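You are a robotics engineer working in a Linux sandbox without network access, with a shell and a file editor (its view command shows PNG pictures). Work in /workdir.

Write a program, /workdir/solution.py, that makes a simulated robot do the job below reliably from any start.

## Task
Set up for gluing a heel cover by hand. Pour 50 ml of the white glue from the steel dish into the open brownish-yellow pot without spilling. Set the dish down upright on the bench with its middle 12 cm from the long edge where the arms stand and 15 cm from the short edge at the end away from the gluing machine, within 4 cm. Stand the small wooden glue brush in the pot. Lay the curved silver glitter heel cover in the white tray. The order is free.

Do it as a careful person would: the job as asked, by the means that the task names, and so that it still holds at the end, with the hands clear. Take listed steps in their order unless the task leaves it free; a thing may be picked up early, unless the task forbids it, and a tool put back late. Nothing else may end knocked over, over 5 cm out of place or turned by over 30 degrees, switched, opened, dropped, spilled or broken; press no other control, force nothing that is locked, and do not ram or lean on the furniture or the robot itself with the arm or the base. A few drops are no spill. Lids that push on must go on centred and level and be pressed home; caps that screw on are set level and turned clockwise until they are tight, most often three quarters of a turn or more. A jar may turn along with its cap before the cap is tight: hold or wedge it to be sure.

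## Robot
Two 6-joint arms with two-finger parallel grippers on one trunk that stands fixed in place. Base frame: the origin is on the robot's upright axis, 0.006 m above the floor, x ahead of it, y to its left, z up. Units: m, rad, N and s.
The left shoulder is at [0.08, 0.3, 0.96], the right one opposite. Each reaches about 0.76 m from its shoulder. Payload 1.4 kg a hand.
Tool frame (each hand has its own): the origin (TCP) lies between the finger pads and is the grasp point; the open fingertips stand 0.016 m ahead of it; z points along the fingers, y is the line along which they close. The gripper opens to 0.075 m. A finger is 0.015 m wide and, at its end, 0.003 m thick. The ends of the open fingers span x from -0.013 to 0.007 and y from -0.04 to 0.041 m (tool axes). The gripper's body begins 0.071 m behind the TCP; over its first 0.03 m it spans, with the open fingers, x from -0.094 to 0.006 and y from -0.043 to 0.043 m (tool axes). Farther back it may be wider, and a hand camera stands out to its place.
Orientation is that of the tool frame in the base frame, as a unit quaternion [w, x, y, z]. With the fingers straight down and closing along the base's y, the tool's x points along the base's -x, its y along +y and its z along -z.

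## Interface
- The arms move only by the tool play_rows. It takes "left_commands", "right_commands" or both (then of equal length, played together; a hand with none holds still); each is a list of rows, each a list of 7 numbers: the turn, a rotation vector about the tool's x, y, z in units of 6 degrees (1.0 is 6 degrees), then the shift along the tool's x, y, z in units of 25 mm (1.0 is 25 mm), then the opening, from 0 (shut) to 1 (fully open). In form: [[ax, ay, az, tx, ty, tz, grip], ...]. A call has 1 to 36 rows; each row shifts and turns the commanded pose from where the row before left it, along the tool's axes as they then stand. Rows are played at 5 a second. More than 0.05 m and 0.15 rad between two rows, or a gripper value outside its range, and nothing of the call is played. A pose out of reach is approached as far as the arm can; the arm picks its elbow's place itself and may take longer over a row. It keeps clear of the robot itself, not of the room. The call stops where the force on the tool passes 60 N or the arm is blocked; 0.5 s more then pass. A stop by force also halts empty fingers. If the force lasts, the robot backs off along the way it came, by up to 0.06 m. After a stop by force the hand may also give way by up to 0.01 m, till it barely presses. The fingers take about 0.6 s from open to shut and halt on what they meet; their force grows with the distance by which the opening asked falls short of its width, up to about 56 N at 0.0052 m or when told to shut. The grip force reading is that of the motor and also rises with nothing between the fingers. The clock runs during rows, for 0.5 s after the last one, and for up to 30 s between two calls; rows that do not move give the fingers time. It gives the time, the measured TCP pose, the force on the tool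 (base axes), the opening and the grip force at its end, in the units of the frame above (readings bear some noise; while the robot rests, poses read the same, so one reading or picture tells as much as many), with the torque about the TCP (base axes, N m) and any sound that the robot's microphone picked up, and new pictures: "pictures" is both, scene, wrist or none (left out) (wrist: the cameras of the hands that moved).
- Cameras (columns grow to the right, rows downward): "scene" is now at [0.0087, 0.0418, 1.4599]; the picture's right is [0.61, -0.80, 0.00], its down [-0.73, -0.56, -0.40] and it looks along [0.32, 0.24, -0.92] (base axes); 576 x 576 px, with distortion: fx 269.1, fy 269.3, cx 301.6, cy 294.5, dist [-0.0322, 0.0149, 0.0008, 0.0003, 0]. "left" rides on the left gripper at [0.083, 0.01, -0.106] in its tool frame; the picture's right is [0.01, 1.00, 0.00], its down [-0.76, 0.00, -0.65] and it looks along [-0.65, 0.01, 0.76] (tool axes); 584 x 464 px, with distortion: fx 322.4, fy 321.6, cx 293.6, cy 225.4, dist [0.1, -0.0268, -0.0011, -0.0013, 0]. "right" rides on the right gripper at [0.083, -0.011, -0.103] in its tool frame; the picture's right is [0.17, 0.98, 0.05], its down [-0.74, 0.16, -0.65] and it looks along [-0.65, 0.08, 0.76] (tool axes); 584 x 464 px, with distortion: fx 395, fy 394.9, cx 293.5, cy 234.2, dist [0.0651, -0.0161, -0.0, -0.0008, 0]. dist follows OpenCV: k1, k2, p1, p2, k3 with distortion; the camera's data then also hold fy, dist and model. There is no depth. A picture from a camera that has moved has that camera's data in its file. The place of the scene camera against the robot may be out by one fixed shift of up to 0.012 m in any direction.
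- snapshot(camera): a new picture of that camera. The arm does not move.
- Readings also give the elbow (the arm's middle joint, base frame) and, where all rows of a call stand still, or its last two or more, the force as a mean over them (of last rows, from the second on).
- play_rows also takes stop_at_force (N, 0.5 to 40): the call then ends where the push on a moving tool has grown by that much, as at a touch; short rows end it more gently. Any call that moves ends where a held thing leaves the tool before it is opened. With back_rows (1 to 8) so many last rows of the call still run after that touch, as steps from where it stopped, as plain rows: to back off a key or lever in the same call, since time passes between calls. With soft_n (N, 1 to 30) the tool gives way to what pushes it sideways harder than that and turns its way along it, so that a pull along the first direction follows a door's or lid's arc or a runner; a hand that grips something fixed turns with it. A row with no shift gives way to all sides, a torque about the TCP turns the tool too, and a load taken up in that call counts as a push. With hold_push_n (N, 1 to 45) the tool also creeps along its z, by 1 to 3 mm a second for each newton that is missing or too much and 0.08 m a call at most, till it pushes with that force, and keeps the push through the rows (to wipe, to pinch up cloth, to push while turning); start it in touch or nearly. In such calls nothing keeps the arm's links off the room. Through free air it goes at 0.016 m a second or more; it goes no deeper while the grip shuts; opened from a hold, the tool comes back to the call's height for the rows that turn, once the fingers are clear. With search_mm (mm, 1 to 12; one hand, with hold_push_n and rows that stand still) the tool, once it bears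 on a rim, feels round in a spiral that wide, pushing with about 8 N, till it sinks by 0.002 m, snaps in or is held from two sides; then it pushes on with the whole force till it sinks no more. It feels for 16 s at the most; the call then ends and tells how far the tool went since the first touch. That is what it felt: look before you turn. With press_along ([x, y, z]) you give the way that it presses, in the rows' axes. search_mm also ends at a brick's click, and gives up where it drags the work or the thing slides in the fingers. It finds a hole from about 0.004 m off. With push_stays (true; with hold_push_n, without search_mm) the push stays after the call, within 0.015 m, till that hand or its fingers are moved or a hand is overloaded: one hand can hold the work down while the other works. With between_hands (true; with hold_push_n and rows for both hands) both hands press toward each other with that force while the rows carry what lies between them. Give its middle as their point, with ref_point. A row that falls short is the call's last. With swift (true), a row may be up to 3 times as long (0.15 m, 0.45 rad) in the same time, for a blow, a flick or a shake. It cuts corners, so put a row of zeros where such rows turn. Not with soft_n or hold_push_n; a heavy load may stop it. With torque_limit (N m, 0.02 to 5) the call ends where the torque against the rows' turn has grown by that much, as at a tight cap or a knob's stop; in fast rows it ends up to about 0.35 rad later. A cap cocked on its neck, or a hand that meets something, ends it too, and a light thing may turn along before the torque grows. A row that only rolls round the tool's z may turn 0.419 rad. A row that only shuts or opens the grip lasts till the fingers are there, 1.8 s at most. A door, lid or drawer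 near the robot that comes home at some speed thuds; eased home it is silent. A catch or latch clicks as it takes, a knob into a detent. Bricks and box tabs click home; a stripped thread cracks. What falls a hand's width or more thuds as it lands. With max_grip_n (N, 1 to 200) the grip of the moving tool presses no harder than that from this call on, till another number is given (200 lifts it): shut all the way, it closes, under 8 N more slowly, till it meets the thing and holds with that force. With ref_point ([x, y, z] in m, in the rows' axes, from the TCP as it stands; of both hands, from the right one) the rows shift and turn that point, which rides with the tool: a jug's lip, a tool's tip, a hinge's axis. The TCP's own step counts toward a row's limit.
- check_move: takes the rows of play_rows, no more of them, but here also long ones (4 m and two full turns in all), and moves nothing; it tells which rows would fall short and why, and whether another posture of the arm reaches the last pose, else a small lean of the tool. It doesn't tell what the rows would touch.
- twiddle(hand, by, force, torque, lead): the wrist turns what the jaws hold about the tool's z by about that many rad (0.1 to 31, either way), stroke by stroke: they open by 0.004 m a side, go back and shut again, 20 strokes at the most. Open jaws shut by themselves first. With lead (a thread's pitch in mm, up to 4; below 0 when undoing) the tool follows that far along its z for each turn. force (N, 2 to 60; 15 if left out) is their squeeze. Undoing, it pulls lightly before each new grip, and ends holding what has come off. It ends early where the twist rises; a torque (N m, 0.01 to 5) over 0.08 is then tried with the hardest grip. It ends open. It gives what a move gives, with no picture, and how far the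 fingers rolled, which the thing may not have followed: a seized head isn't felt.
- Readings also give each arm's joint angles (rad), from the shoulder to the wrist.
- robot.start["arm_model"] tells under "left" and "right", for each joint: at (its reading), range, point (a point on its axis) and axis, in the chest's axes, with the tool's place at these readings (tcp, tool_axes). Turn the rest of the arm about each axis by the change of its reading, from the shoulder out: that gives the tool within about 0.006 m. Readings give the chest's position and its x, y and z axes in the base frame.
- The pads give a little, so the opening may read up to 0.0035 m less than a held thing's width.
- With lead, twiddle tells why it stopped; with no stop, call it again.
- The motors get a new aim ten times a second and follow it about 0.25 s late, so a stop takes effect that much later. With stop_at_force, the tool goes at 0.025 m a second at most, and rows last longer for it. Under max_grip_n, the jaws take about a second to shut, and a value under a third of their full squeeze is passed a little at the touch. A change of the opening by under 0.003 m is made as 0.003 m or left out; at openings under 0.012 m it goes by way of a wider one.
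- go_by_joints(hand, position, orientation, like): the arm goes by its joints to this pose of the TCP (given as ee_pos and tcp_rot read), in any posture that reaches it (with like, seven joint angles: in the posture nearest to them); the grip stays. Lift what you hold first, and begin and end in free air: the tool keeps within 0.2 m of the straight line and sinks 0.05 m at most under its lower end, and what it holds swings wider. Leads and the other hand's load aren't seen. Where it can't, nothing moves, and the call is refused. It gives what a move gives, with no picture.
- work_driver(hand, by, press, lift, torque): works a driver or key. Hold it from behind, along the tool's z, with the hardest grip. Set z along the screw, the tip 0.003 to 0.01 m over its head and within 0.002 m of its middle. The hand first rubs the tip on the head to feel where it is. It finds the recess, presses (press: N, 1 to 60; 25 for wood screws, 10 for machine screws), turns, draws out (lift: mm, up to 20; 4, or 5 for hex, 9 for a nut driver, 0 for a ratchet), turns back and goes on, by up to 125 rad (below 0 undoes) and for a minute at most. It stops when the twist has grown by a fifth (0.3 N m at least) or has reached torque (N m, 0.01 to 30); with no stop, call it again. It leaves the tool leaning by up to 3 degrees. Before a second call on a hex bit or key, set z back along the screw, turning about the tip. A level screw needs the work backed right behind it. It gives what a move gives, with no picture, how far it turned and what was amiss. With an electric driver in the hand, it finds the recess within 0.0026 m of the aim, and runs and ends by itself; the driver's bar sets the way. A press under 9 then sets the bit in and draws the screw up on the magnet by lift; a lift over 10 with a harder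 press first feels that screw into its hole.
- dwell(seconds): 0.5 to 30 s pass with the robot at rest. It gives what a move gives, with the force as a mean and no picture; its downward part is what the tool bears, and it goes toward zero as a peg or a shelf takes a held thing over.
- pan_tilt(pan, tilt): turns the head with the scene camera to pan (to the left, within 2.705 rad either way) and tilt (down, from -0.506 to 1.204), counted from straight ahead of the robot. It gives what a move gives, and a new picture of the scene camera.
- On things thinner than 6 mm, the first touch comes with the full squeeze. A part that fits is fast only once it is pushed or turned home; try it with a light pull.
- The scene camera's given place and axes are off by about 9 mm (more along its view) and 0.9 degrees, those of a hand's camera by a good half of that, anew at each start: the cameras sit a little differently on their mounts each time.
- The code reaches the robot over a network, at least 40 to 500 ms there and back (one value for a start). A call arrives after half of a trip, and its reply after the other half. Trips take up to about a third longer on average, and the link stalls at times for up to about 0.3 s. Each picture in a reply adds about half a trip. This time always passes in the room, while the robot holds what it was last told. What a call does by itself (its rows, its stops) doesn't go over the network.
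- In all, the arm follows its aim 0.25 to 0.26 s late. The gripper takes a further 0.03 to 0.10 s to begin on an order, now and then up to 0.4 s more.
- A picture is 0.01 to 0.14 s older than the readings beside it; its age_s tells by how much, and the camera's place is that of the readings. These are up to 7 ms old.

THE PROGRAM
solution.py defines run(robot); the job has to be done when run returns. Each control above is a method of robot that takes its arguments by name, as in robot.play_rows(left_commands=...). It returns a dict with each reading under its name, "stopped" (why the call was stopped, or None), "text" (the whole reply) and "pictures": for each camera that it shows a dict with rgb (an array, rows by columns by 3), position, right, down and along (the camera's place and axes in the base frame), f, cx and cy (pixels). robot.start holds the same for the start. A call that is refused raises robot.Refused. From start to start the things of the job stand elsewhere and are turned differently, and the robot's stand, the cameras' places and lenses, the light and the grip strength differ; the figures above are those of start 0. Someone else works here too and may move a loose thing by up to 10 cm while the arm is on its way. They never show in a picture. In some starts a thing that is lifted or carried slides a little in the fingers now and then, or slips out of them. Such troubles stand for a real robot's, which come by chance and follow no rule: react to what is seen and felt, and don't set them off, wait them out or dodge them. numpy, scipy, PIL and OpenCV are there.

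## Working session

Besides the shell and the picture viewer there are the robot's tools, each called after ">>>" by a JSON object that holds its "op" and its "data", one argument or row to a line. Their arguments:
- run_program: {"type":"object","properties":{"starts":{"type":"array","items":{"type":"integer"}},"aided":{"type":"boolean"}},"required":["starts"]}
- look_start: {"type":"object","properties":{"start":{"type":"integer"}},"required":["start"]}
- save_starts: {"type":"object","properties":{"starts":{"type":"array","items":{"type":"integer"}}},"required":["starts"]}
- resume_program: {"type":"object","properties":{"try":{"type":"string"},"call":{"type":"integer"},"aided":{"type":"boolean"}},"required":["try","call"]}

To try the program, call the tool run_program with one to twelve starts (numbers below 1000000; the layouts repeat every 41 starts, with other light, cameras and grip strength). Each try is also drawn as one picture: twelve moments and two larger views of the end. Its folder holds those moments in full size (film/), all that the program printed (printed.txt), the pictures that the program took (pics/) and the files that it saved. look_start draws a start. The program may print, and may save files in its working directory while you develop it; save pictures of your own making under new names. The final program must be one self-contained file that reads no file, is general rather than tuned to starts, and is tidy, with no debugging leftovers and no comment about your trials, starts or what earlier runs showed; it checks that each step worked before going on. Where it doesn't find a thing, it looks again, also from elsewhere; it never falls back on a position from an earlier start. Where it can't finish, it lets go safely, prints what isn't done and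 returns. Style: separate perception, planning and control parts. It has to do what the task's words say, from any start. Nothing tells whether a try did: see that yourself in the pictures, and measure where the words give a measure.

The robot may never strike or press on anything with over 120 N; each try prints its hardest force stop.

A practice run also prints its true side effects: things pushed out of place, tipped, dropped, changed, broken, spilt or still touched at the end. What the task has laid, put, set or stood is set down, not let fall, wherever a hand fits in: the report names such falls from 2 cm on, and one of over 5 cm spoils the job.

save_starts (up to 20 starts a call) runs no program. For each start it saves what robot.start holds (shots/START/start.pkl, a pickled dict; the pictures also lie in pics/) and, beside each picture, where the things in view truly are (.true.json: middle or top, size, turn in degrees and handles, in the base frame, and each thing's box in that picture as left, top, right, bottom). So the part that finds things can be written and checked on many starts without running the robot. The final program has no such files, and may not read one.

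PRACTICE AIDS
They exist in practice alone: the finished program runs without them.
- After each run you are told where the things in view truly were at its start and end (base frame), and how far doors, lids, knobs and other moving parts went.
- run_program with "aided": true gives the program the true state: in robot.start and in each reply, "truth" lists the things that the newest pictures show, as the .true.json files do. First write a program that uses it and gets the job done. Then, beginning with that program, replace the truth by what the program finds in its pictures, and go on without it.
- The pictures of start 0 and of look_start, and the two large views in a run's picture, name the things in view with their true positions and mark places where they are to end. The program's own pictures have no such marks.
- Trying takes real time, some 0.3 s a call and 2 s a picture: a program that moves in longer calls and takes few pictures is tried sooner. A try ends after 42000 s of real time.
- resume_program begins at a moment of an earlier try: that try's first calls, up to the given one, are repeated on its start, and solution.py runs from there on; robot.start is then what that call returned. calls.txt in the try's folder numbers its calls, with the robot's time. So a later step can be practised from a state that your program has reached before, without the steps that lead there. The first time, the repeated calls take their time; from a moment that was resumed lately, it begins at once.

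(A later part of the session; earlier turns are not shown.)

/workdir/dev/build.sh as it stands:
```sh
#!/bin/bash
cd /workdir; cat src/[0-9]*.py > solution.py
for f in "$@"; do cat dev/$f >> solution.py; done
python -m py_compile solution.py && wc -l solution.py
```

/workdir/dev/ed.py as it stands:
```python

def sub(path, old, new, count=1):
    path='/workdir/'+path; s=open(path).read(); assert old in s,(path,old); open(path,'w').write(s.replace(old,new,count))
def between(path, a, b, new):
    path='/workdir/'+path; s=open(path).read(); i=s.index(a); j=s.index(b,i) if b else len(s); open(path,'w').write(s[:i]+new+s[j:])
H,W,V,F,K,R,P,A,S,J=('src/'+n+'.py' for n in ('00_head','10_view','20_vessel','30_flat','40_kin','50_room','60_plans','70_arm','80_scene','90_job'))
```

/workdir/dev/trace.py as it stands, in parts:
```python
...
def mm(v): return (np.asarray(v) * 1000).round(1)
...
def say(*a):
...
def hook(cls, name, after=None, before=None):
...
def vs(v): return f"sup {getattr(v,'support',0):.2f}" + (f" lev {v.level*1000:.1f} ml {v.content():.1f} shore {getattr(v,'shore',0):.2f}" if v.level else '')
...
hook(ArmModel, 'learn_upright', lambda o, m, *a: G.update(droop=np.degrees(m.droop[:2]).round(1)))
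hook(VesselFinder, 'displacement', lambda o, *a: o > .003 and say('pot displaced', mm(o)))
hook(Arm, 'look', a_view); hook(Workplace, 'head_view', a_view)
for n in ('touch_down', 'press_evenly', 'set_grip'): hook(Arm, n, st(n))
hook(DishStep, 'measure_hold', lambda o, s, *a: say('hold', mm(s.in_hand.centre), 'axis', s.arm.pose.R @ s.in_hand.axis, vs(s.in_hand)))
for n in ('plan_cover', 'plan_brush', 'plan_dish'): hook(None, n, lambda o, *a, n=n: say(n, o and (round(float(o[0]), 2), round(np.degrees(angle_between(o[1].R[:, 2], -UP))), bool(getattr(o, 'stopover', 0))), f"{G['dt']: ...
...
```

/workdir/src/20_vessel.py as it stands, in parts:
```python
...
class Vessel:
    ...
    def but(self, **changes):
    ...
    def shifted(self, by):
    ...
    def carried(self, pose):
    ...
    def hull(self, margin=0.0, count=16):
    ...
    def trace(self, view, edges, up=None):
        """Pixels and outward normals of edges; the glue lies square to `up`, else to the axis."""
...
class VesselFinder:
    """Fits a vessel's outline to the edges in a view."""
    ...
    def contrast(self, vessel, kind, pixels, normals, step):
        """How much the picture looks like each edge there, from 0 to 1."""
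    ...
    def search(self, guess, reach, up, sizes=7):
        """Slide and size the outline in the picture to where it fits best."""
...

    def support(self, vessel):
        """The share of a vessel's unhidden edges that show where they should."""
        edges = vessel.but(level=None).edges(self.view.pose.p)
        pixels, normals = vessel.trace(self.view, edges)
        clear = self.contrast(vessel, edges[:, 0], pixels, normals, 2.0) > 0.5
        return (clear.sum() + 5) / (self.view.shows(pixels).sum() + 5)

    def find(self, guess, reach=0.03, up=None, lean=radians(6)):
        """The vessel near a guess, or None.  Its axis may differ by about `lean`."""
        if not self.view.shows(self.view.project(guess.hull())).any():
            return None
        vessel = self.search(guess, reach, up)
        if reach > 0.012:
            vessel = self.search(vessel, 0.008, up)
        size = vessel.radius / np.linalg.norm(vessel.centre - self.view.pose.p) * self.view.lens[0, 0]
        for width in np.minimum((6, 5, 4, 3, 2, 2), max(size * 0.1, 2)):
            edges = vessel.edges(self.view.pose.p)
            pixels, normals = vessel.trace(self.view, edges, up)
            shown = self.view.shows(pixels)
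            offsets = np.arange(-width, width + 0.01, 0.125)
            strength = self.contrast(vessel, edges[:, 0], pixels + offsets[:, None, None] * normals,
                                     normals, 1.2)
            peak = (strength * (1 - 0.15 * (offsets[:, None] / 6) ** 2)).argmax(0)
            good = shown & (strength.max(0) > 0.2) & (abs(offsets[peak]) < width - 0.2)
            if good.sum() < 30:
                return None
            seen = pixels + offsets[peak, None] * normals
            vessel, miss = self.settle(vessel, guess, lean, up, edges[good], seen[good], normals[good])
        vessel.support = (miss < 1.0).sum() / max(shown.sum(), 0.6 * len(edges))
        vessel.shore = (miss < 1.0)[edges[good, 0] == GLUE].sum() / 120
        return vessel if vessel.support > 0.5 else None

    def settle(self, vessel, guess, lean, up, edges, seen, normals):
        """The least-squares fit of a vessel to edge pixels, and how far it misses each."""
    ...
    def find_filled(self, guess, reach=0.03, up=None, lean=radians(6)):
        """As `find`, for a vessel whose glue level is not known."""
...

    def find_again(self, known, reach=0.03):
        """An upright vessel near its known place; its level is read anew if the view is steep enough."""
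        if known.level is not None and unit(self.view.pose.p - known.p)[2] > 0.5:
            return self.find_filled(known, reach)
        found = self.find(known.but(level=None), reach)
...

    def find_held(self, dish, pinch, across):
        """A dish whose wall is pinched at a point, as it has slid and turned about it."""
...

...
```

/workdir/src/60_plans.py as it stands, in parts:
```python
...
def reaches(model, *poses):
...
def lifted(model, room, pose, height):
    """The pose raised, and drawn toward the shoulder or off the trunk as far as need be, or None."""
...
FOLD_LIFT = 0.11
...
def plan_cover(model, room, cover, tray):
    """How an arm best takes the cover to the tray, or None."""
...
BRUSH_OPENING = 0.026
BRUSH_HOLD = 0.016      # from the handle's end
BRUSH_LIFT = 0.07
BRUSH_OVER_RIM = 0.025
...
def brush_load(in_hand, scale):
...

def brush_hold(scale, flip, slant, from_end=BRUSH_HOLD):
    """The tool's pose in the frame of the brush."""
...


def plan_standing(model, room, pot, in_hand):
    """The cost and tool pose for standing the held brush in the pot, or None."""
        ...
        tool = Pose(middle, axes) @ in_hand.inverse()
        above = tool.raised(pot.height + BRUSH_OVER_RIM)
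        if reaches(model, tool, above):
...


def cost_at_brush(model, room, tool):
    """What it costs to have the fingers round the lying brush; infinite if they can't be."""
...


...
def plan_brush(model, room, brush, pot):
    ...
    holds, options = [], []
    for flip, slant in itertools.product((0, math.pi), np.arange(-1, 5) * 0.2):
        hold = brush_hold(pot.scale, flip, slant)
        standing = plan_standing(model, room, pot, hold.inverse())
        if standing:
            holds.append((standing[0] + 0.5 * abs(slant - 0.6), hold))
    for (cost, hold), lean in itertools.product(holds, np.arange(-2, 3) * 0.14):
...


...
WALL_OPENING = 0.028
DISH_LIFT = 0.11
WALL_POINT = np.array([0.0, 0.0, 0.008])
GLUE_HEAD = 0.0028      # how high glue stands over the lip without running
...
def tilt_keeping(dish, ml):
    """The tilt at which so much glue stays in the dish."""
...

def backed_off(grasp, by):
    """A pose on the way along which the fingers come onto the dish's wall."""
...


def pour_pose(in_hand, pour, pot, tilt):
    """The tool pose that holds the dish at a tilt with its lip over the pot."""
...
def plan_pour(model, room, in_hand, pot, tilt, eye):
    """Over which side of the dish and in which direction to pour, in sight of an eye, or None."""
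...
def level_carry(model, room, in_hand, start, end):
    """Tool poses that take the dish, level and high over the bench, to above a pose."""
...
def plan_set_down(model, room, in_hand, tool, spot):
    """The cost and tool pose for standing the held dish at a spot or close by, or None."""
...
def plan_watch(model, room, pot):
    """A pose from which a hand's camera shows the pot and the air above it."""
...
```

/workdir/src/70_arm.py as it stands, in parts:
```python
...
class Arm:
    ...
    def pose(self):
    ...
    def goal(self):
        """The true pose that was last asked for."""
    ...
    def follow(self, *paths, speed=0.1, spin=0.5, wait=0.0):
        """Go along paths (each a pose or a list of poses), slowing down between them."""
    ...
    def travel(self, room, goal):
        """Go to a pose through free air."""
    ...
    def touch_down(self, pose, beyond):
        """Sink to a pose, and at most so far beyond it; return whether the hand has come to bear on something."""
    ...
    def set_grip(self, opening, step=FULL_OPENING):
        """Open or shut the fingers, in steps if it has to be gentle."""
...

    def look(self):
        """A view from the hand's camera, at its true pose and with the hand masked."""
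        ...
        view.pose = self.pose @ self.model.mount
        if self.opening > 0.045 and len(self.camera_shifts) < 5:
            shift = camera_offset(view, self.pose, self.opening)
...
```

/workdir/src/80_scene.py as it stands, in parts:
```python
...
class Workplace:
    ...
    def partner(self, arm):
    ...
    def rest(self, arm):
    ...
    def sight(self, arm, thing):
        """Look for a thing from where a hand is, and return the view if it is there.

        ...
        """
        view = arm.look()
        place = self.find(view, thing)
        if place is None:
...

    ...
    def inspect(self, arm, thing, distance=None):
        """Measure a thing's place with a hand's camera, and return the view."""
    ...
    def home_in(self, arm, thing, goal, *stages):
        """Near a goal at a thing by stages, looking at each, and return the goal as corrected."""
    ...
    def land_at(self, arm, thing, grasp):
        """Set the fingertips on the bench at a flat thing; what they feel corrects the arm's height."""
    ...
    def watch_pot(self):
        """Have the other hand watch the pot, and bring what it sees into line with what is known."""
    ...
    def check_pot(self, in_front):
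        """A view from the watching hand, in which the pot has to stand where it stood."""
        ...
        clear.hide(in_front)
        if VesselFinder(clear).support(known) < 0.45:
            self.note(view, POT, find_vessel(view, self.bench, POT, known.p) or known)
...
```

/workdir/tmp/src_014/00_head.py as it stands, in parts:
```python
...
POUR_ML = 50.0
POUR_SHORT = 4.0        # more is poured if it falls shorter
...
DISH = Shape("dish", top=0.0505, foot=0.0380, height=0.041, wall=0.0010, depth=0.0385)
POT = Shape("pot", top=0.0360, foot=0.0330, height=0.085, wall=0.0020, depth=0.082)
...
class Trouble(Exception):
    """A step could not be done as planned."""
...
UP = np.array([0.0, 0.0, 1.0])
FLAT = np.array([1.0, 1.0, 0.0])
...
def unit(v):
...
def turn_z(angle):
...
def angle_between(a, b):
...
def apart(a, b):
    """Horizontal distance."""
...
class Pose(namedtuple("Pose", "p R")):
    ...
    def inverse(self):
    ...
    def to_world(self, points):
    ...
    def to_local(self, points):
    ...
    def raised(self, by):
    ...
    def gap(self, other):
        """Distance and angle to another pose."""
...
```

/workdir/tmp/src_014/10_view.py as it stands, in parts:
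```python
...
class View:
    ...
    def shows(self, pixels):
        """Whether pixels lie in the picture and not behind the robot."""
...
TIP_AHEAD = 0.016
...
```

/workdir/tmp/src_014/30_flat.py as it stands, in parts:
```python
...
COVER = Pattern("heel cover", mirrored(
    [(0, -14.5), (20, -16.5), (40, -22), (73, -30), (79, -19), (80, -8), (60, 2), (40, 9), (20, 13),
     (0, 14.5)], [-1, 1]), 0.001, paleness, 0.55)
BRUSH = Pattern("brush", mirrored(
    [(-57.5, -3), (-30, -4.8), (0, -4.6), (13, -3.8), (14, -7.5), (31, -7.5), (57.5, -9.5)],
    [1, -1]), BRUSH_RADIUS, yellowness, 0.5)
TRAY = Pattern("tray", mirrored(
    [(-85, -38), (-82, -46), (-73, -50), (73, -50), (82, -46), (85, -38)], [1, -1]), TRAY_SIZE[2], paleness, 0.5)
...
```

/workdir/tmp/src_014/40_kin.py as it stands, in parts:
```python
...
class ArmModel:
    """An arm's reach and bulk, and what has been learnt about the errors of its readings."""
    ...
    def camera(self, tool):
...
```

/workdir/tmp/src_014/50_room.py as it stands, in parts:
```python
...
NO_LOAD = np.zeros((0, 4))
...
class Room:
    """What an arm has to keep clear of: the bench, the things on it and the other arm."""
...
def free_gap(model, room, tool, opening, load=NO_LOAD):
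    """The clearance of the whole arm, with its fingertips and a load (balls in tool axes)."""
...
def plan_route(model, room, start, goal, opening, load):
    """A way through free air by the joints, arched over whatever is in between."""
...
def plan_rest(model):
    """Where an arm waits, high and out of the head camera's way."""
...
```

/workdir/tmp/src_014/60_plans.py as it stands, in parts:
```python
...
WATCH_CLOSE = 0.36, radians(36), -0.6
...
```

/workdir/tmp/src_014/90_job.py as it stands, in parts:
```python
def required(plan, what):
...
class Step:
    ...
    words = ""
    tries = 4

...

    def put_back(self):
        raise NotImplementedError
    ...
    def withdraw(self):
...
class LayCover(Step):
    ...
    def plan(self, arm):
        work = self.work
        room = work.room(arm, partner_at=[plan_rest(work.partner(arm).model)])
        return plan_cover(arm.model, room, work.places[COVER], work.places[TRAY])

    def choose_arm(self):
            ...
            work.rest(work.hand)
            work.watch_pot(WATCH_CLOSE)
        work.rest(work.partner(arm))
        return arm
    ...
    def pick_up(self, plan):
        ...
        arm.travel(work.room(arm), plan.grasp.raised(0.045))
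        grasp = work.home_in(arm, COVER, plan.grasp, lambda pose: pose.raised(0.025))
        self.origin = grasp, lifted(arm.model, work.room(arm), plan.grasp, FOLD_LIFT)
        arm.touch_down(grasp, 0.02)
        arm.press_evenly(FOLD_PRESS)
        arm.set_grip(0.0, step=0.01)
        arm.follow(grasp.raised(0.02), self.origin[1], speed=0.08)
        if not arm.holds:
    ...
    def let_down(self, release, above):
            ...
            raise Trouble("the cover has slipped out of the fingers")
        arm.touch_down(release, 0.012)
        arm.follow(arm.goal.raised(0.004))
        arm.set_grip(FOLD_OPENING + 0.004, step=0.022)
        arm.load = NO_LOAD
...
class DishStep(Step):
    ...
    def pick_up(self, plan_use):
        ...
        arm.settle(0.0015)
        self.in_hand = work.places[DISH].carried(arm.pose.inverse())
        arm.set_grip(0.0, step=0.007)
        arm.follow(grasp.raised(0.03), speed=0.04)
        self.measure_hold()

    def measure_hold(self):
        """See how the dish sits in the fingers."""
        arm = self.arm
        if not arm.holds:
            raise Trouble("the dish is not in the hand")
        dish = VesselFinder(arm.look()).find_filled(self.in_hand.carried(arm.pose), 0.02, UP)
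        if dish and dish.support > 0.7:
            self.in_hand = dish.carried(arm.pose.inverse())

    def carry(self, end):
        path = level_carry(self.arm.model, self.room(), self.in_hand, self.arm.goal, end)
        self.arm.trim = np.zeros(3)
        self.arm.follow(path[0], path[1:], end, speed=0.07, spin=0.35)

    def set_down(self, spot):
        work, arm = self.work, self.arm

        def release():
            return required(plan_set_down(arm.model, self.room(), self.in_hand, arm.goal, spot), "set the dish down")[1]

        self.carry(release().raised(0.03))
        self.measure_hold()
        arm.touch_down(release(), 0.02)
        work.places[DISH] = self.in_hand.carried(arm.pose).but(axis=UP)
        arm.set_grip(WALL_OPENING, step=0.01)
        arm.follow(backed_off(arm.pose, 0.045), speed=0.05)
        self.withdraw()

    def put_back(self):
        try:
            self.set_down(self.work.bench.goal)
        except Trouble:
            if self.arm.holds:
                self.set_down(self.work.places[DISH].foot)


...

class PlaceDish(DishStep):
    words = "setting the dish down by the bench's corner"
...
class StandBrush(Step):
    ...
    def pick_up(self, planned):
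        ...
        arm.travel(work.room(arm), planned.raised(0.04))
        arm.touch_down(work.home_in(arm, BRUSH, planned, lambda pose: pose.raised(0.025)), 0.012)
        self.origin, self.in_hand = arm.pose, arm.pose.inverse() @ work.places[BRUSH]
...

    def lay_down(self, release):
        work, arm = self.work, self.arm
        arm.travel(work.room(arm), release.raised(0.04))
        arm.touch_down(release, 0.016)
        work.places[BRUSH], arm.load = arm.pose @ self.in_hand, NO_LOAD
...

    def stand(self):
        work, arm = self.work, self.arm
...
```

View /workdir/tmp/a.png

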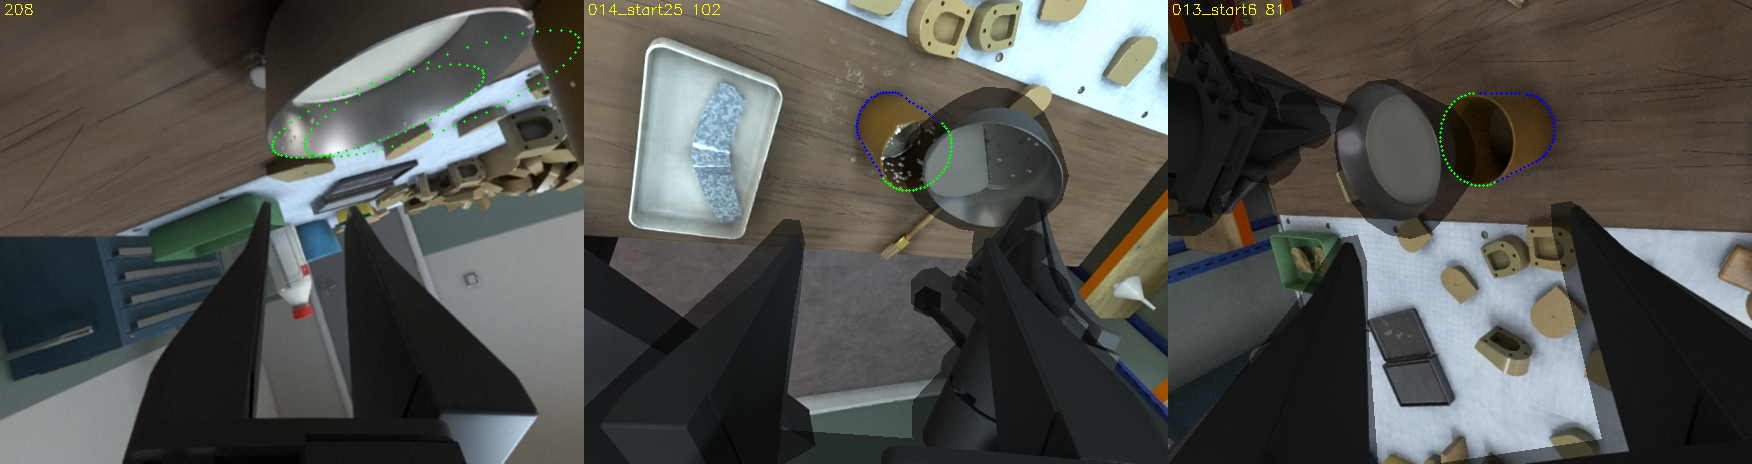

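```bash
cd /workdir && cat > tmp/p.py <<'E'
import sys; sys.path.insert(0,'/workdir/dev')
from ed import *
between(V,'    def find_again','    def find_held','''    def find_again(self, known):
        """An upright vessel near its known place; its level is read anew if the view is steep enough."""
        if unit(self.view.pose.p - known.p)[2] > 0.6:
            return self.find(known) if known.level is None else self.find_filled(known)
        found = []
        for rise in (0, -0.01, 0.01, -0.02, 0.02):      # in a flat view the outline's shape depends on it
            vessel = self.find(known.but(level=None).shifted(UP * rise))
            if vessel:
                found.append(vessel.but(level=known.level))
                if vessel.support > 0.85:
                    break
        return max(found, key=lambda v: v.support, default=None)

''')
between(V,'    def support(self','    def find(self, guess','''    def support(self, vessel):
        """The share of a vessel's unhidden edges that show about where they should."""
        vessel = self.search(vessel, 0.005, None, sizes=1)
        edges = vessel.edges(self.view.pose.p)
        pixels, normals = vessel.trace(self.view, edges)
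        clear = self.contrast(vessel, edges[:, 0], pixels, normals, 2.0) > 0.5
        return (clear.sum() + 5) / (self.view.shows(pixels).sum() + 5)

''')
sub(A,'def look(self):','def look(self, calibrate=False):')
sub(A,'if self.opening > 0.045 and len','if calibrate and self.opening > 0.045 and len')
sub(S,'''        view = arm.look()
        place = self.find''','''        view = arm.look(calibrate=True)
        place = self.find''')
sub(S,'support(known) < 0.45','support(known) < 0.58')
sub(J,'tries = 4','tries = 6')
sub(J,'''        room = work.room(arm, partner_at=[plan_rest(work.partner(arm).model)])
        return plan_cover(arm.model, room, work.places[COVER], work.places[TRAY])''','''        return plan_cover(arm.model, work.room(arm, partner_rests=True), work.places[COVER], work.places[TRAY])''')
sub(J,'''            work.watch_pot(WATCH_CLOSE)
        work.rest''','''            work.watch_pot()
        work.rest''')
sub(J,'''        grasp = work.home_in(arm, COVER, plan.grasp, lambda pose: pose.raised(0.025))
        self.origin = grasp, lifted(arm.model, work.room(arm), plan.grasp, FOLD_LIFT)
        arm.touch_down(grasp, 0.02)
''','''        above = lifted(arm.model, work.room(arm), plan.grasp, FOLD_LIFT)
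        grasp = work.land_at(arm, COVER, plan.grasp)
        self.origin = grasp, above
''')
sub(J,"arm.follow(grasp.raised(0.02), self.origin[1], speed=0.08)","arm.follow(grasp.raised(0.02), above, speed=0.08)")
sub(J,"        arm.follow(arm.goal.raised(0.004))\n","        arm.follow(arm.goal.raised(0.006))\n")
sub(J,"arm.touch_down(release, 0.012)","arm.touch_down(release, 0.015)")
between(J,'        self.in_hand = work.places[DISH].carried(arm.pose.inverse())','class PlaceDish','''        self.in_hand = work.places[DISH].carried(arm.pose.inverse())
        arm.set_grip(0.0, step=0.007)
        arm.follow(grasp.raised(0.025), speed=0.04)
        arm.settle(0.005)
        self.check_hold()

    def measure_hold(self):
        """See how the dish sits in the fingers."""
        tool = self.arm.pose
        if not self.arm.holds:
            raise Trouble("the dish is not in the hand")
        dish = VesselFinder(self.arm.look()).find_held(self.in_hand.carried(tool), tool.to_world(WALL_POINT), tool.R[:, 1])
        self.in_hand = dish.carried(tool.inverse())

    def check_hold(self):
        self.measure_hold()
        if hold_depth(self.in_hand) < LEAST_HOLD:
            raise Trouble("the dish has slid in the fingers")

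    def carry(self, end, check=None):
        """Lift the dish and take it level to a pose, with a check before it goes on its way."""
        path = level_carry(self.arm.model, self.room(), self.in_hand, self.arm.goal, end)
        self.arm.follow(path[0], speed=0.06, spin=0.35)
        if check:
            check()
        self.arm.follow(path[1:], end, speed=0.07, spin=0.35)

    def set_down(self, spot):
        work, arm = self.work, self.arm

        def release():
            return required(plan_set_down(arm.model, self.room(), self.in_hand, arm.goal, spot), "set the dish down")[1]

        if apart(arm.goal.p, release().p) > 0.015:
            self.carry(release().raised(0.035))
        self.measure_hold()
        arm.touch_down(release(), 0.035)
        work.places[DISH] = self.in_hand.carried(arm.pose).but(axis=UP)
        arm.set_grip(WALL_OPENING, step=0.01)
        arm.follow(backed_off(arm.pose, 0.045), speed=0.05)
        self.withdraw()

    def put_back(self):
        here = self.in_hand.carried(self.arm.goal).p
        for spot in sorted((self.work.bench.goal, self.work.places[DISH].foot), key=lambda spot: apart(spot, here)):
            with suppress(Trouble):
                if self.arm.holds:
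                    self.set_down(spot)


class PourGlue(DishStep):
    """The dish is its own measure: its tilt sets how much stays in it, its level tells how much has left."""

    words = "pouring 50 ml of glue into the pot"
    poured = 0.0        # ml in the pot
    total = None        # ml in the dish and the pot together
    tipped = False      # since the dish's level was last read

    def do(self):
        self.take_stock()
        if self.poured < POUR_ML - POUR_SHORT:
            self.work.inspect(self.arm, POT)
            self.pour_from(self.work.places[DISH], self.total - POUR_ML)
            self.take_stock()
        if not -POUR_SHORT <= self.poured - POUR_ML <= 2 * POUR_SHORT:
            raise Trouble(f"about {self.poured:.0f} ml are in the pot")

    def take_stock(self):
        """Read the level in the standing dish."""
        self.work.rest(self.work.other)
        self.work.inspect(self.arm, DISH)
        content = self.work.places[DISH].content()
        if self.tipped:
            drop = self.total - content
            self.poured = drop + np.clip(self.poured - drop, -4, 4) / 2
        self.total, self.tipped = content + self.poured, False

    def pour_from(self, dish, keep):
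        """Take up the dish, pour till so many ml are left in it, and set it down."""
        work, arm = self.work, self.arm
        work.watch_pot()
        eye, most = work.other.model.camera(work.other.pose).p, tilt_keeping(dish, keep - 5)
        self.pot, self.tilt, self.tilt_lag = work.places[POT], 0.0, 0.0

        def plan(in_hand):
            return plan_pour(arm.model, self.room(), in_hand, self.pot, most, eye)

        self.pick_up(plan)
        self.pour = required(plan(self.in_hand), "pour from the dish")
        self.carry(pour_pose(self.in_hand, self.pour, self.pot, 0.0), self.check_hold)
        arm.settle()
        self.check_hold()
        try:
            self.meter(dish, keep)
        except Trouble:
            if arm.holds:
                self.tip(0.0, spin=0.4, wait=1.0)
            raise
        self.set_down(work.bench.goal)

    def meter(self, dish, keep):
        full, start = self.aim(reach=0.045), self.poured
        if full is None:
            raise Trouble("the dish doesn't show beside the pot")
        for _ in range(3):
            missing = POUR_ML - self.poured
            self.tip(0.0, spin=0.15)
            self.tip(tilt_keeping(dish, keep + missing + 25), spin=0.15)
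            self.arm.settle()
            self.aim()
            self.tipped = True
            for spare in [ml for ml in (32, 18, 7) if ml < missing - 5] + [0]:
                opening = self.arm.opening
                self.tip(tilt_keeping(dish, keep + spare) + self.tilt_lag, spin=0.06, wait=1.0 if spare else 4.0)
                self.poured = POUR_ML - spare
                if opening - self.arm.opening > 0.0006:
                    self.check_hold()
                self.aim()
            self.tip(0.0, spin=0.3, wait=2.0)
            left = self.aim()
            if not (left and left.level and full.level):
                return
            self.in_hand = self.in_hand.but(level=left.level)
            self.poured = (POUR_ML + 2 * (start + full.content() - left.content())) / 3
            if self.poured > POUR_ML - 0.7 * POUR_SHORT:
                return
            keep -= POUR_ML - self.poured

    def tip(self, tilt, spin, wait=0.0):
        tilts, self.tilt = np.linspace(self.tilt, tilt, 10)[1:], tilt
        self.arm.follow([pour_pose(self.in_hand, self.pour, self.pot, angle) for angle in tilts],
                        speed=0.04, spin=spin, wait=wait)

    def aim(self, reach=0.02):
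        """See the dish and the pot in one picture and aim off by the arm's error; return the dish as seen."""
        pot, dish = self.work.places[POT], self.in_hand.carried(self.arm.pose)
        expected = dish.shifted(pot.p - self.pot.p)
        finder = VesselFinder(self.work.check_pot(expected.hull(0.006)))
        seen = not self.tilt and finder.find_filled(expected, reach) or finder.find(expected.but(level=None), reach)
        if seen and (seen.support < 0.7 or np.linalg.norm(seen.p - expected.p) > 1.4 * reach):
            seen = None
        if seen:
            self.pot = pot.shifted(dish.p - seen.p)
        self.tilt_lag = np.clip(self.tilt - angle_between(dish.axis + (seen or dish).axis, UP), -0.08, 0.08)
        return seen


''')
between(J,'        arm.touch_down(work.home_in(arm, BRUSH','    def lay_down','''        above = lifted(arm.model, work.room(arm, BRUSH), planned, BRUSH_LIFT)
        grasp = work.land_at(arm, BRUSH, planned)
        along = work.places[BRUSH].R[:, 0]      # across it, the fingers centre the brush themselves
        self.origin = grasp.shifted(along * (along @ (arm.pose.p - grasp.p)))
        self.in_hand = self.origin.inverse() @ work.places[BRUSH]
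        arm.set_grip(0.0, step=0.013)
        if not 0.003 < arm.opening < 0.014:
            arm.set_grip(BRUSH_OPENING)
            raise Trouble("the fingers missed the brush")
        del work.places[BRUSH]
        arm.load = brush_load(self.in_hand, work.bench.scale)
        arm.follow(above, speed=0.08)

''')
sub(J,"arm.touch_down(release, 0.016)","arm.touch_down(release, 0.025)")
between(J,'    def stand(self):','    def put_back','''    def bring_over_pot(self):
        """Hold the brush upright over the pot, as seen from just beside; return the pose for letting go."""
        work, arm = self.work, self.arm
        for _ in range(4):
            pot, room = work.places[POT], work.room(arm)
            release = required(plan_standing(arm.model, room, pot, self.in_hand), "stand the brush up")[1]
            arm.travel(room, plan_glance(arm.model, room, over_rim(release, pot), arm.load))
            arm.settle(0.003)
            if not work.sight(arm, POT):
                work.inspect(arm, POT)
            if apart(pot.p, work.places[POT].p) < 0.015:
                release = release.shifted(work.places[POT].p - pot.p)
                arm.travel(work.room(arm), over_rim(release, pot))
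                return release
        raise Trouble("the pot keeps moving")

    def stand(self):
        work, arm = self.work, self.arm
        doubted = None
        for _ in range(3):
            release, pot = self.bring_over_pot(), work.places[POT]
            arm.settle(0.003)
            arm.follow(release.raised(0.03), speed=0.06)
            seen = VesselFinder(arm.look()).find(pot, 0.015)
            if seen and apart(seen.p, pot.p) < 0.015 or doubted and apart(doubted.p, pot.p) < 0.01:
                return self.let_go(release)
            doubted = pot
            arm.follow(over_rim(release, pot), speed=0.06)
        raise Trouble("the pot keeps moving")

    def let_go(self, release):
        arm = self.arm
        if not arm.holds:
            raise Trouble("the brush has slipped out of the fingers")
        arm.touch_down(release, 0.002)
        arm.set_grip(BRUSH_OPENING, step=0.009)
        arm.load = NO_LOAD
        arm.follow(release.shifted(UP * 0.025 - release.R[:, 2] * 0.04), speed=0.06)
        self.work.places[BRUSH] = release @ self.in_hand

''')
# plans
sub(P,'''def cost_at_brush(''','''def over_rim(release, pot):
    return release.raised(pot.height + BRUSH_OVER_RIM)


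def plan_glance(model, room, above, load):
    """A pose beside one over the pot, so that the fingers don't hide the pot."""
    ahead = unit(above.R[:, 2] * FLAT)
    poses = [above.shifted(turn_z(way) @ ahead * by) for way, by in ((2.0, 0.08), (-2.0, 0.08), (math.pi, 0.1))]
    return next((pose for pose in poses if reaches(model, pose) and free_gap(model, room, pose, 0.01, load) > 0.012),
                above)


def cost_at_brush(''')
sub(P,"above = tool.raised(pot.height + BRUSH_OVER_RIM)","above = over_rim(tool, pot)")
sub(P,'''    for flip, slant in itertools.product((0, math.pi), np.arange(-1, 5) * 0.2):
        hold = brush_hold(pot.scale, flip, slant)
''','''    for from_end, slant in itertools.product((0.024, 0.016), np.arange(-1, 5) * 0.2):
        hold = brush_hold(pot.scale, 0.0, slant, from_end)
''')
sub(P,"standing[0] + 0.5 * abs(slant - 0.6), hold","standing[0] + 0.5 * abs(slant - 0.6) + 100 * (0.024 - from_end), hold")
sub(P,"BRUSH_HOLD = 0.016      # from the handle's end\n","")
sub(P,"from_end=BRUSH_HOLD","from_end")
sub(P,'''DISH_LIFT = 0.11
''','''LEAST_HOLD = 0.009      # of the fingertips under the rim
DISH_LIFT = 0.11
''')
sub(P,'''def backed_off(''','''def hold_depth(in_hand):
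    """How far the fingertips reach under the held dish's rim."""
    return max((in_hand.p - [x, 0, TIP_AHEAD]) @ in_hand.axis for x in ArmModel.FINGER[0, 1:3])


def backed_off(''')
T='dev/trace.py'
sub(T,"hook(VesselFinder, 'displacement', lambda o, *a: o > .003 and say('pot displaced', mm(o)))","hook(VesselFinder, 'support', lambda o, *a: o < .8 and say('pot support', round(o, 2)))\nhook(StandBrush, 'bring_over_pot', lambda o, s: say('over pot', mm(s.in_hand.p)))\nhook(Workplace, 'land_at', lambda o, w, a, *x: say('landed', mm(a.model.offset), mm(a.camera_shifts).tolist()))\nhook(PourGlue, 'take_stock', lambda o, s: s.poured and say('poured', 'stock', round(s.poured, 1)))")
sub(T,"say('hold', mm(s.in_hand.centre), 'axis', s.arm.pose.R @ s.in_hand.axis, vs(s.in_hand))","say('hold', mm(hold_depth(s.in_hand)), 'axis', np.degrees(s.arm.pose.R @ s.in_hand.axis)[:2].round(1), 'g', mm(s.arm.opening), 'trim', mm(s.arm.trim), 'lag', mm(s.arm.pose.p - s.arm.goal.p))")
E
python tmp/p.py; cd dev; cat t_plan.py; export OMP_NUM_THREADS=1; python t_plan.py brush | tail -45 | cut -c1-110
```

```text
from lib import *
from t_park import Fake
from multiprocessing import Pool
what=sys.argv[1]; seed=int(sys.argv[2]) if len(sys.argv)>2 else None
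import os; exec(os.environ.get('SET',''))
deg=lambda a:int(round(np.degrees(a)))
def one(s):
    r=Fake(pickle.load(open(f'../shots/{s}/start.pkl','rb'))); link=Link(r); h=Arm(link,'right').model; l=Arm(link,'left').model
    b,P=true_places(s); t0=time.process_time(); k=None
    if seed:
        rng=np.random.default_rng(seed*100+s)
        k={'cover':[COVER,TRAY],'brush':[BRUSH,POT],'dish':[DISH,POT]}[what][rng.integers(2)]
        rad={DISH:.055,POT:.04,BRUSH:.05,TRAY:.08,COVER:.05}
        for _ in range(200):
            d=heading(rng.uniform(0,7))*rng.uniform(.05,.1); q=P[k].p+d; y=b.frame.to_local(q)[1]
            if .05<y<.21 and all(apart(q,P[n].p)>rad[k]+rad[n]+.005 for n in P if n!=k): P[k]=P[k].shifted(d); break
    rest={m:m.balls(plan_rest(m),.075) for m in (h,l)}
    lean=lambda p:deg(angle_between(p.R[:,2],-UP))
    if what=='cover':
        out=[]
        for m,o in ((l,h),(h,l)):
            room=Room(b,P,rest[o]); p=plan_cover(m,room,P[COVER],P[TRAY])
            if p: c,t=plan_laying(m,room,P[TRAY],p.flip,p.pitch); lk=plan_look(m,room,P[TRAY].p,.09,.34)
            out.append(p and f'{p.cost:.2f} pitch {deg(p.pitch)} {deg(math.asin(-t.R[2,0]))} lean {deg(math.asin(t.R[2,1]))} look {lean(lk)}')
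        if not any(out): out='NONE',P[TRAY].p,P[COVER].p
    else:
        w=plan_watch(l,Room(b,P,rest[h]),P[POT],WATCH_CLOSE); lb=l.balls(w,.075); eye=l.camera(w).p
        if what=='brush':
            P[DISH]=P[DISH].but(centre=b.goal+UP*P[DISH].height); br=P.pop(BRUSH)
            room=Room(b,P,rest[l]); p=plan_brush(h,room,br,P[POT]); out=p and f'{p.cost:.2f} {lean(p.grasp)} {"STOP" if p.stopover else ""}' or 'NONE'
            if p and p.stopover: br=p.stopover@p.grasp.inverse()@br; p=plan_brush(h,room,br,P[POT])
            if p:
                ih=p.grasp.inverse()@br; rel=plan_standing(h,room,P[POT],ih)[1]; ab=rel.raised(.085*b.scale+.025); up=lifted(h,room,p.grasp,BRUSH_LIFT)
                try:
                    w=plan_watch(l,Room(b,P,np.vstack([h.balls(q,.006) for q in (rel,ab,up)])),P[POT],WATCH_AFAR); eye=l.camera(w).p
                    out+=f" eye {np.linalg.norm(eye-P[POT].p):.2f} {90-deg(angle_between(eye-P[POT].p,UP))} {deg(bearing(eye-P[POT].p))} seen {share_in_sight(eye,P[POT].hull(),h.balls(rel,.006)):.2f}"
                    plan_route(l,Room(b,P,h.balls(up,.006)),plan_rest(l),w,.075,NO_LOAD)
                    r2=Room(b,P,l.balls(w,.075)); rt=plan_route(h,r2,up,ab,.006,brush_load(ih,b.scale)); out+=f' gap {min(free_gap(h,r2,q,.006,brush_load(ih,b.scale)) for q in rt):.3f}'
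                except Trouble as e: out+=f' TROUBLE {e}'
        else:
            d=P.pop(DISH); room=Room(b,P,lb); use=lambda ih:plan_pour(h,room,ih,P[POT],radians(58),eye); p=plan_dish(h,room,d,use); p=p and namedtuple('D','cost grasp pour')(*p,use(d.carried(p[1].inverse())))
            out=f"eye {np.linalg.norm(eye-P[POT].p):.2f} {90-deg(angle_between(eye-P[POT].p,UP))} {deg(bearing(eye-P[POT].p))} goal {apart(b.goal,h.kinematics.base):.2f} "
            if p:
                ih=d.carried(p.grasp.inverse()); c,dn=plan_set_down(h,room,ih,p.grasp,b.goal)
                out+=f"cost {p.cost:.2f} lean {lean(p.grasp)} side {deg(bearing(p.grasp.p-d.p))} pour {p.pour.cost:.2f} {deg(p.pour.bearing)} aside {deg(angle_between(p.pour.lip,ih.p-WALL_POINT))} off {apart(ih.carried(dn).p,b.goal):.2f}"
            else: out+='NONE'
    return f'{s} {k and k.name or ""} {out} {time.process_time()-t0:.1f}s'
with Pool(2) as p: print('\n'.join(p.map(one,range(40))))multiprocessing.pool.RemoteTraceback: 
"""
Traceback (most recent call last):
  File "/workdir/dev/t_plan.py", line 27, in one
    w=plan_watch(l,Room(b,P,rest[h]),P[POT],WATCH_CLOSE); lb=l.balls(w,.075); eye=l.camera(w).p
                                            ^^^^^^^^^^^
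NameError: name 'WATCH_CLOSE' is not defined
"""

The above exception was the direct cause of the following exception:

Traceback (most recent call last):
  File "/workdir/dev/t_plan.py", line 48, in <module>
    with Pool(2) as p: print('\n'.join(p.map(one,range(40))))
                                       ~~~~~^^^^^^^^^^^^^^^
NameError: name 'WATCH_CLOSE' is not defined
```

```bash
cd /workdir && cat > tmp/p.py <<'E'
import sys; sys.path.insert(0,'/workdir/dev')
from ed import *
T='dev/t_plan.py'
sub(T,',WATCH_CLOSE','')
between(T,"                    w=plan_watch(l,Room(b,P,np.vstack","                except Trouble","""                    ld=brush_load(ih,b.scale); gl=plan_glance(h,room,ab,ld); out+=f' hold {mm(-ih.to_local([0,0,.016])[0]-.0575*b.scale)} glance {gl.gap(ab)[0]:.2f}'
                    rt=plan_route(h,room,up,gl,.006,ld); out+=f' gap {min(free_gap(h,room,q,.006,ld) for q in rt):.3f}'; plan_route(h,room,gl,ab,.006,ld)
""")
sub(J,"            self.tip(0.0, spin=0.15)\n","            self.arm.follow(pour_pose(self.in_hand, self.pour, self.pot, 0.0), speed=0.04)\n")
E
python tmp/p.py; cd dev; export OMP_NUM_THREADS=1; python t_plan.py brush | tail -45 | sed 's/ \+/ /g; s/hold //; s/glance //; s/gap //' | paste - - - 
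```

```text
0 0.26 34 -27.6 0.08 0.047 0.7s	1 1.22 0 STOP -27.7 0.08 0.032 2.5s	2 1.21 0 STOP -27.7 0.08 0.037 1.9s
3 0.66 34 -27.6 0.08 0.032 0.6s	4 0.54 35 -27.6 0.08 0.030 0.8s	5 0.64 35 -27.6 0.08 0.033 0.6s
6 0.30 34 -27.6 0.08 0.037 0.8s	7 0.29 46 -27.7 0.08 0.020 0.7s	8 0.88 38 -27.6 0.08 0.034 0.8s
9 0.18 46 -27.7 0.08 0.048 0.7s	10 1.26 11 STOP -27.7 0.08 0.044 2.1s	11 1.25 0 STOP -27.7 0.08 0.034 2.0s
12 0.18 46 -27.7 0.08 0.033 0.7s	13 0.76 23 -27.1 0.08 0.046 0.7s	14 1.36 11 STOP -27.7 0.08 0.027 2.4s
15 1.24 0 STOP -27.7 0.08 0.031 2.2s	16 0.26 34 -27.6 0.08 0.046 0.7s	17 1.41 0 STOP -27.7 0.08 0.043 2.5s
18 0.73 23 -27.1 0.08 0.033 0.8s	19 0.18 46 -27.7 0.08 0.040 0.7s	20 0.22 34 -27.6 0.08 0.032 0.8s
21 1.19 0 STOP -27.7 0.08 0.034 2.7s	22 1.42 0 STOP -27.6 0.08 0.033 4.0s	23 1.42 0 STOP -27.7 0.08 0.030 1.9s
24 1.24 0 STOP -27.7 0.08 0.034 2.6s	25 1.27 11 STOP -27.7 0.08 0.038 2.1s	26 1.25 11 STOP -27.7 0.08 0.046 2.2s
27 1.19 0 STOP -27.7 0.08 0.041 2.3s	28 0.95 35 -27.6 0.08 0.017 1.0s	29 0.30 34 -27.6 0.08 0.041 0.8s
30 1.51 34 STOP -27.6 0.08 0.042 2.3s	31 1.24 0 STOP -27.7 0.08 0.022 2.3s	32 1.21 0 STOP -27.7 0.08 0.041 2.9s
33 1.20 0 STOP -27.7 0.08 0.035 2.7s	34 0.18 46 -27.7 0.08 0.031 0.8s	35 1.21 0 STOP -27.7 0.08 0.040 2.8s
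36 1.19 0 STOP -27.7 0.08 0.028 2.6s	37 0.82 34 -27.6 0.08 0.036 0.6s	38 0.48 34 -27.6 0.08 0.041 0.8s
39 0.60 35 -27.6 0.08 0.035 0.9s		
```

```bash
cd /workdir && sed -i '/^hook(Workplace, .check_pot., before/d' dev/dump.py && dev/build.sh shim.py trace.py dump.py && python -m pyflakes solution.py 2>/dev/null | head
```

```text
2295 solution.py
```

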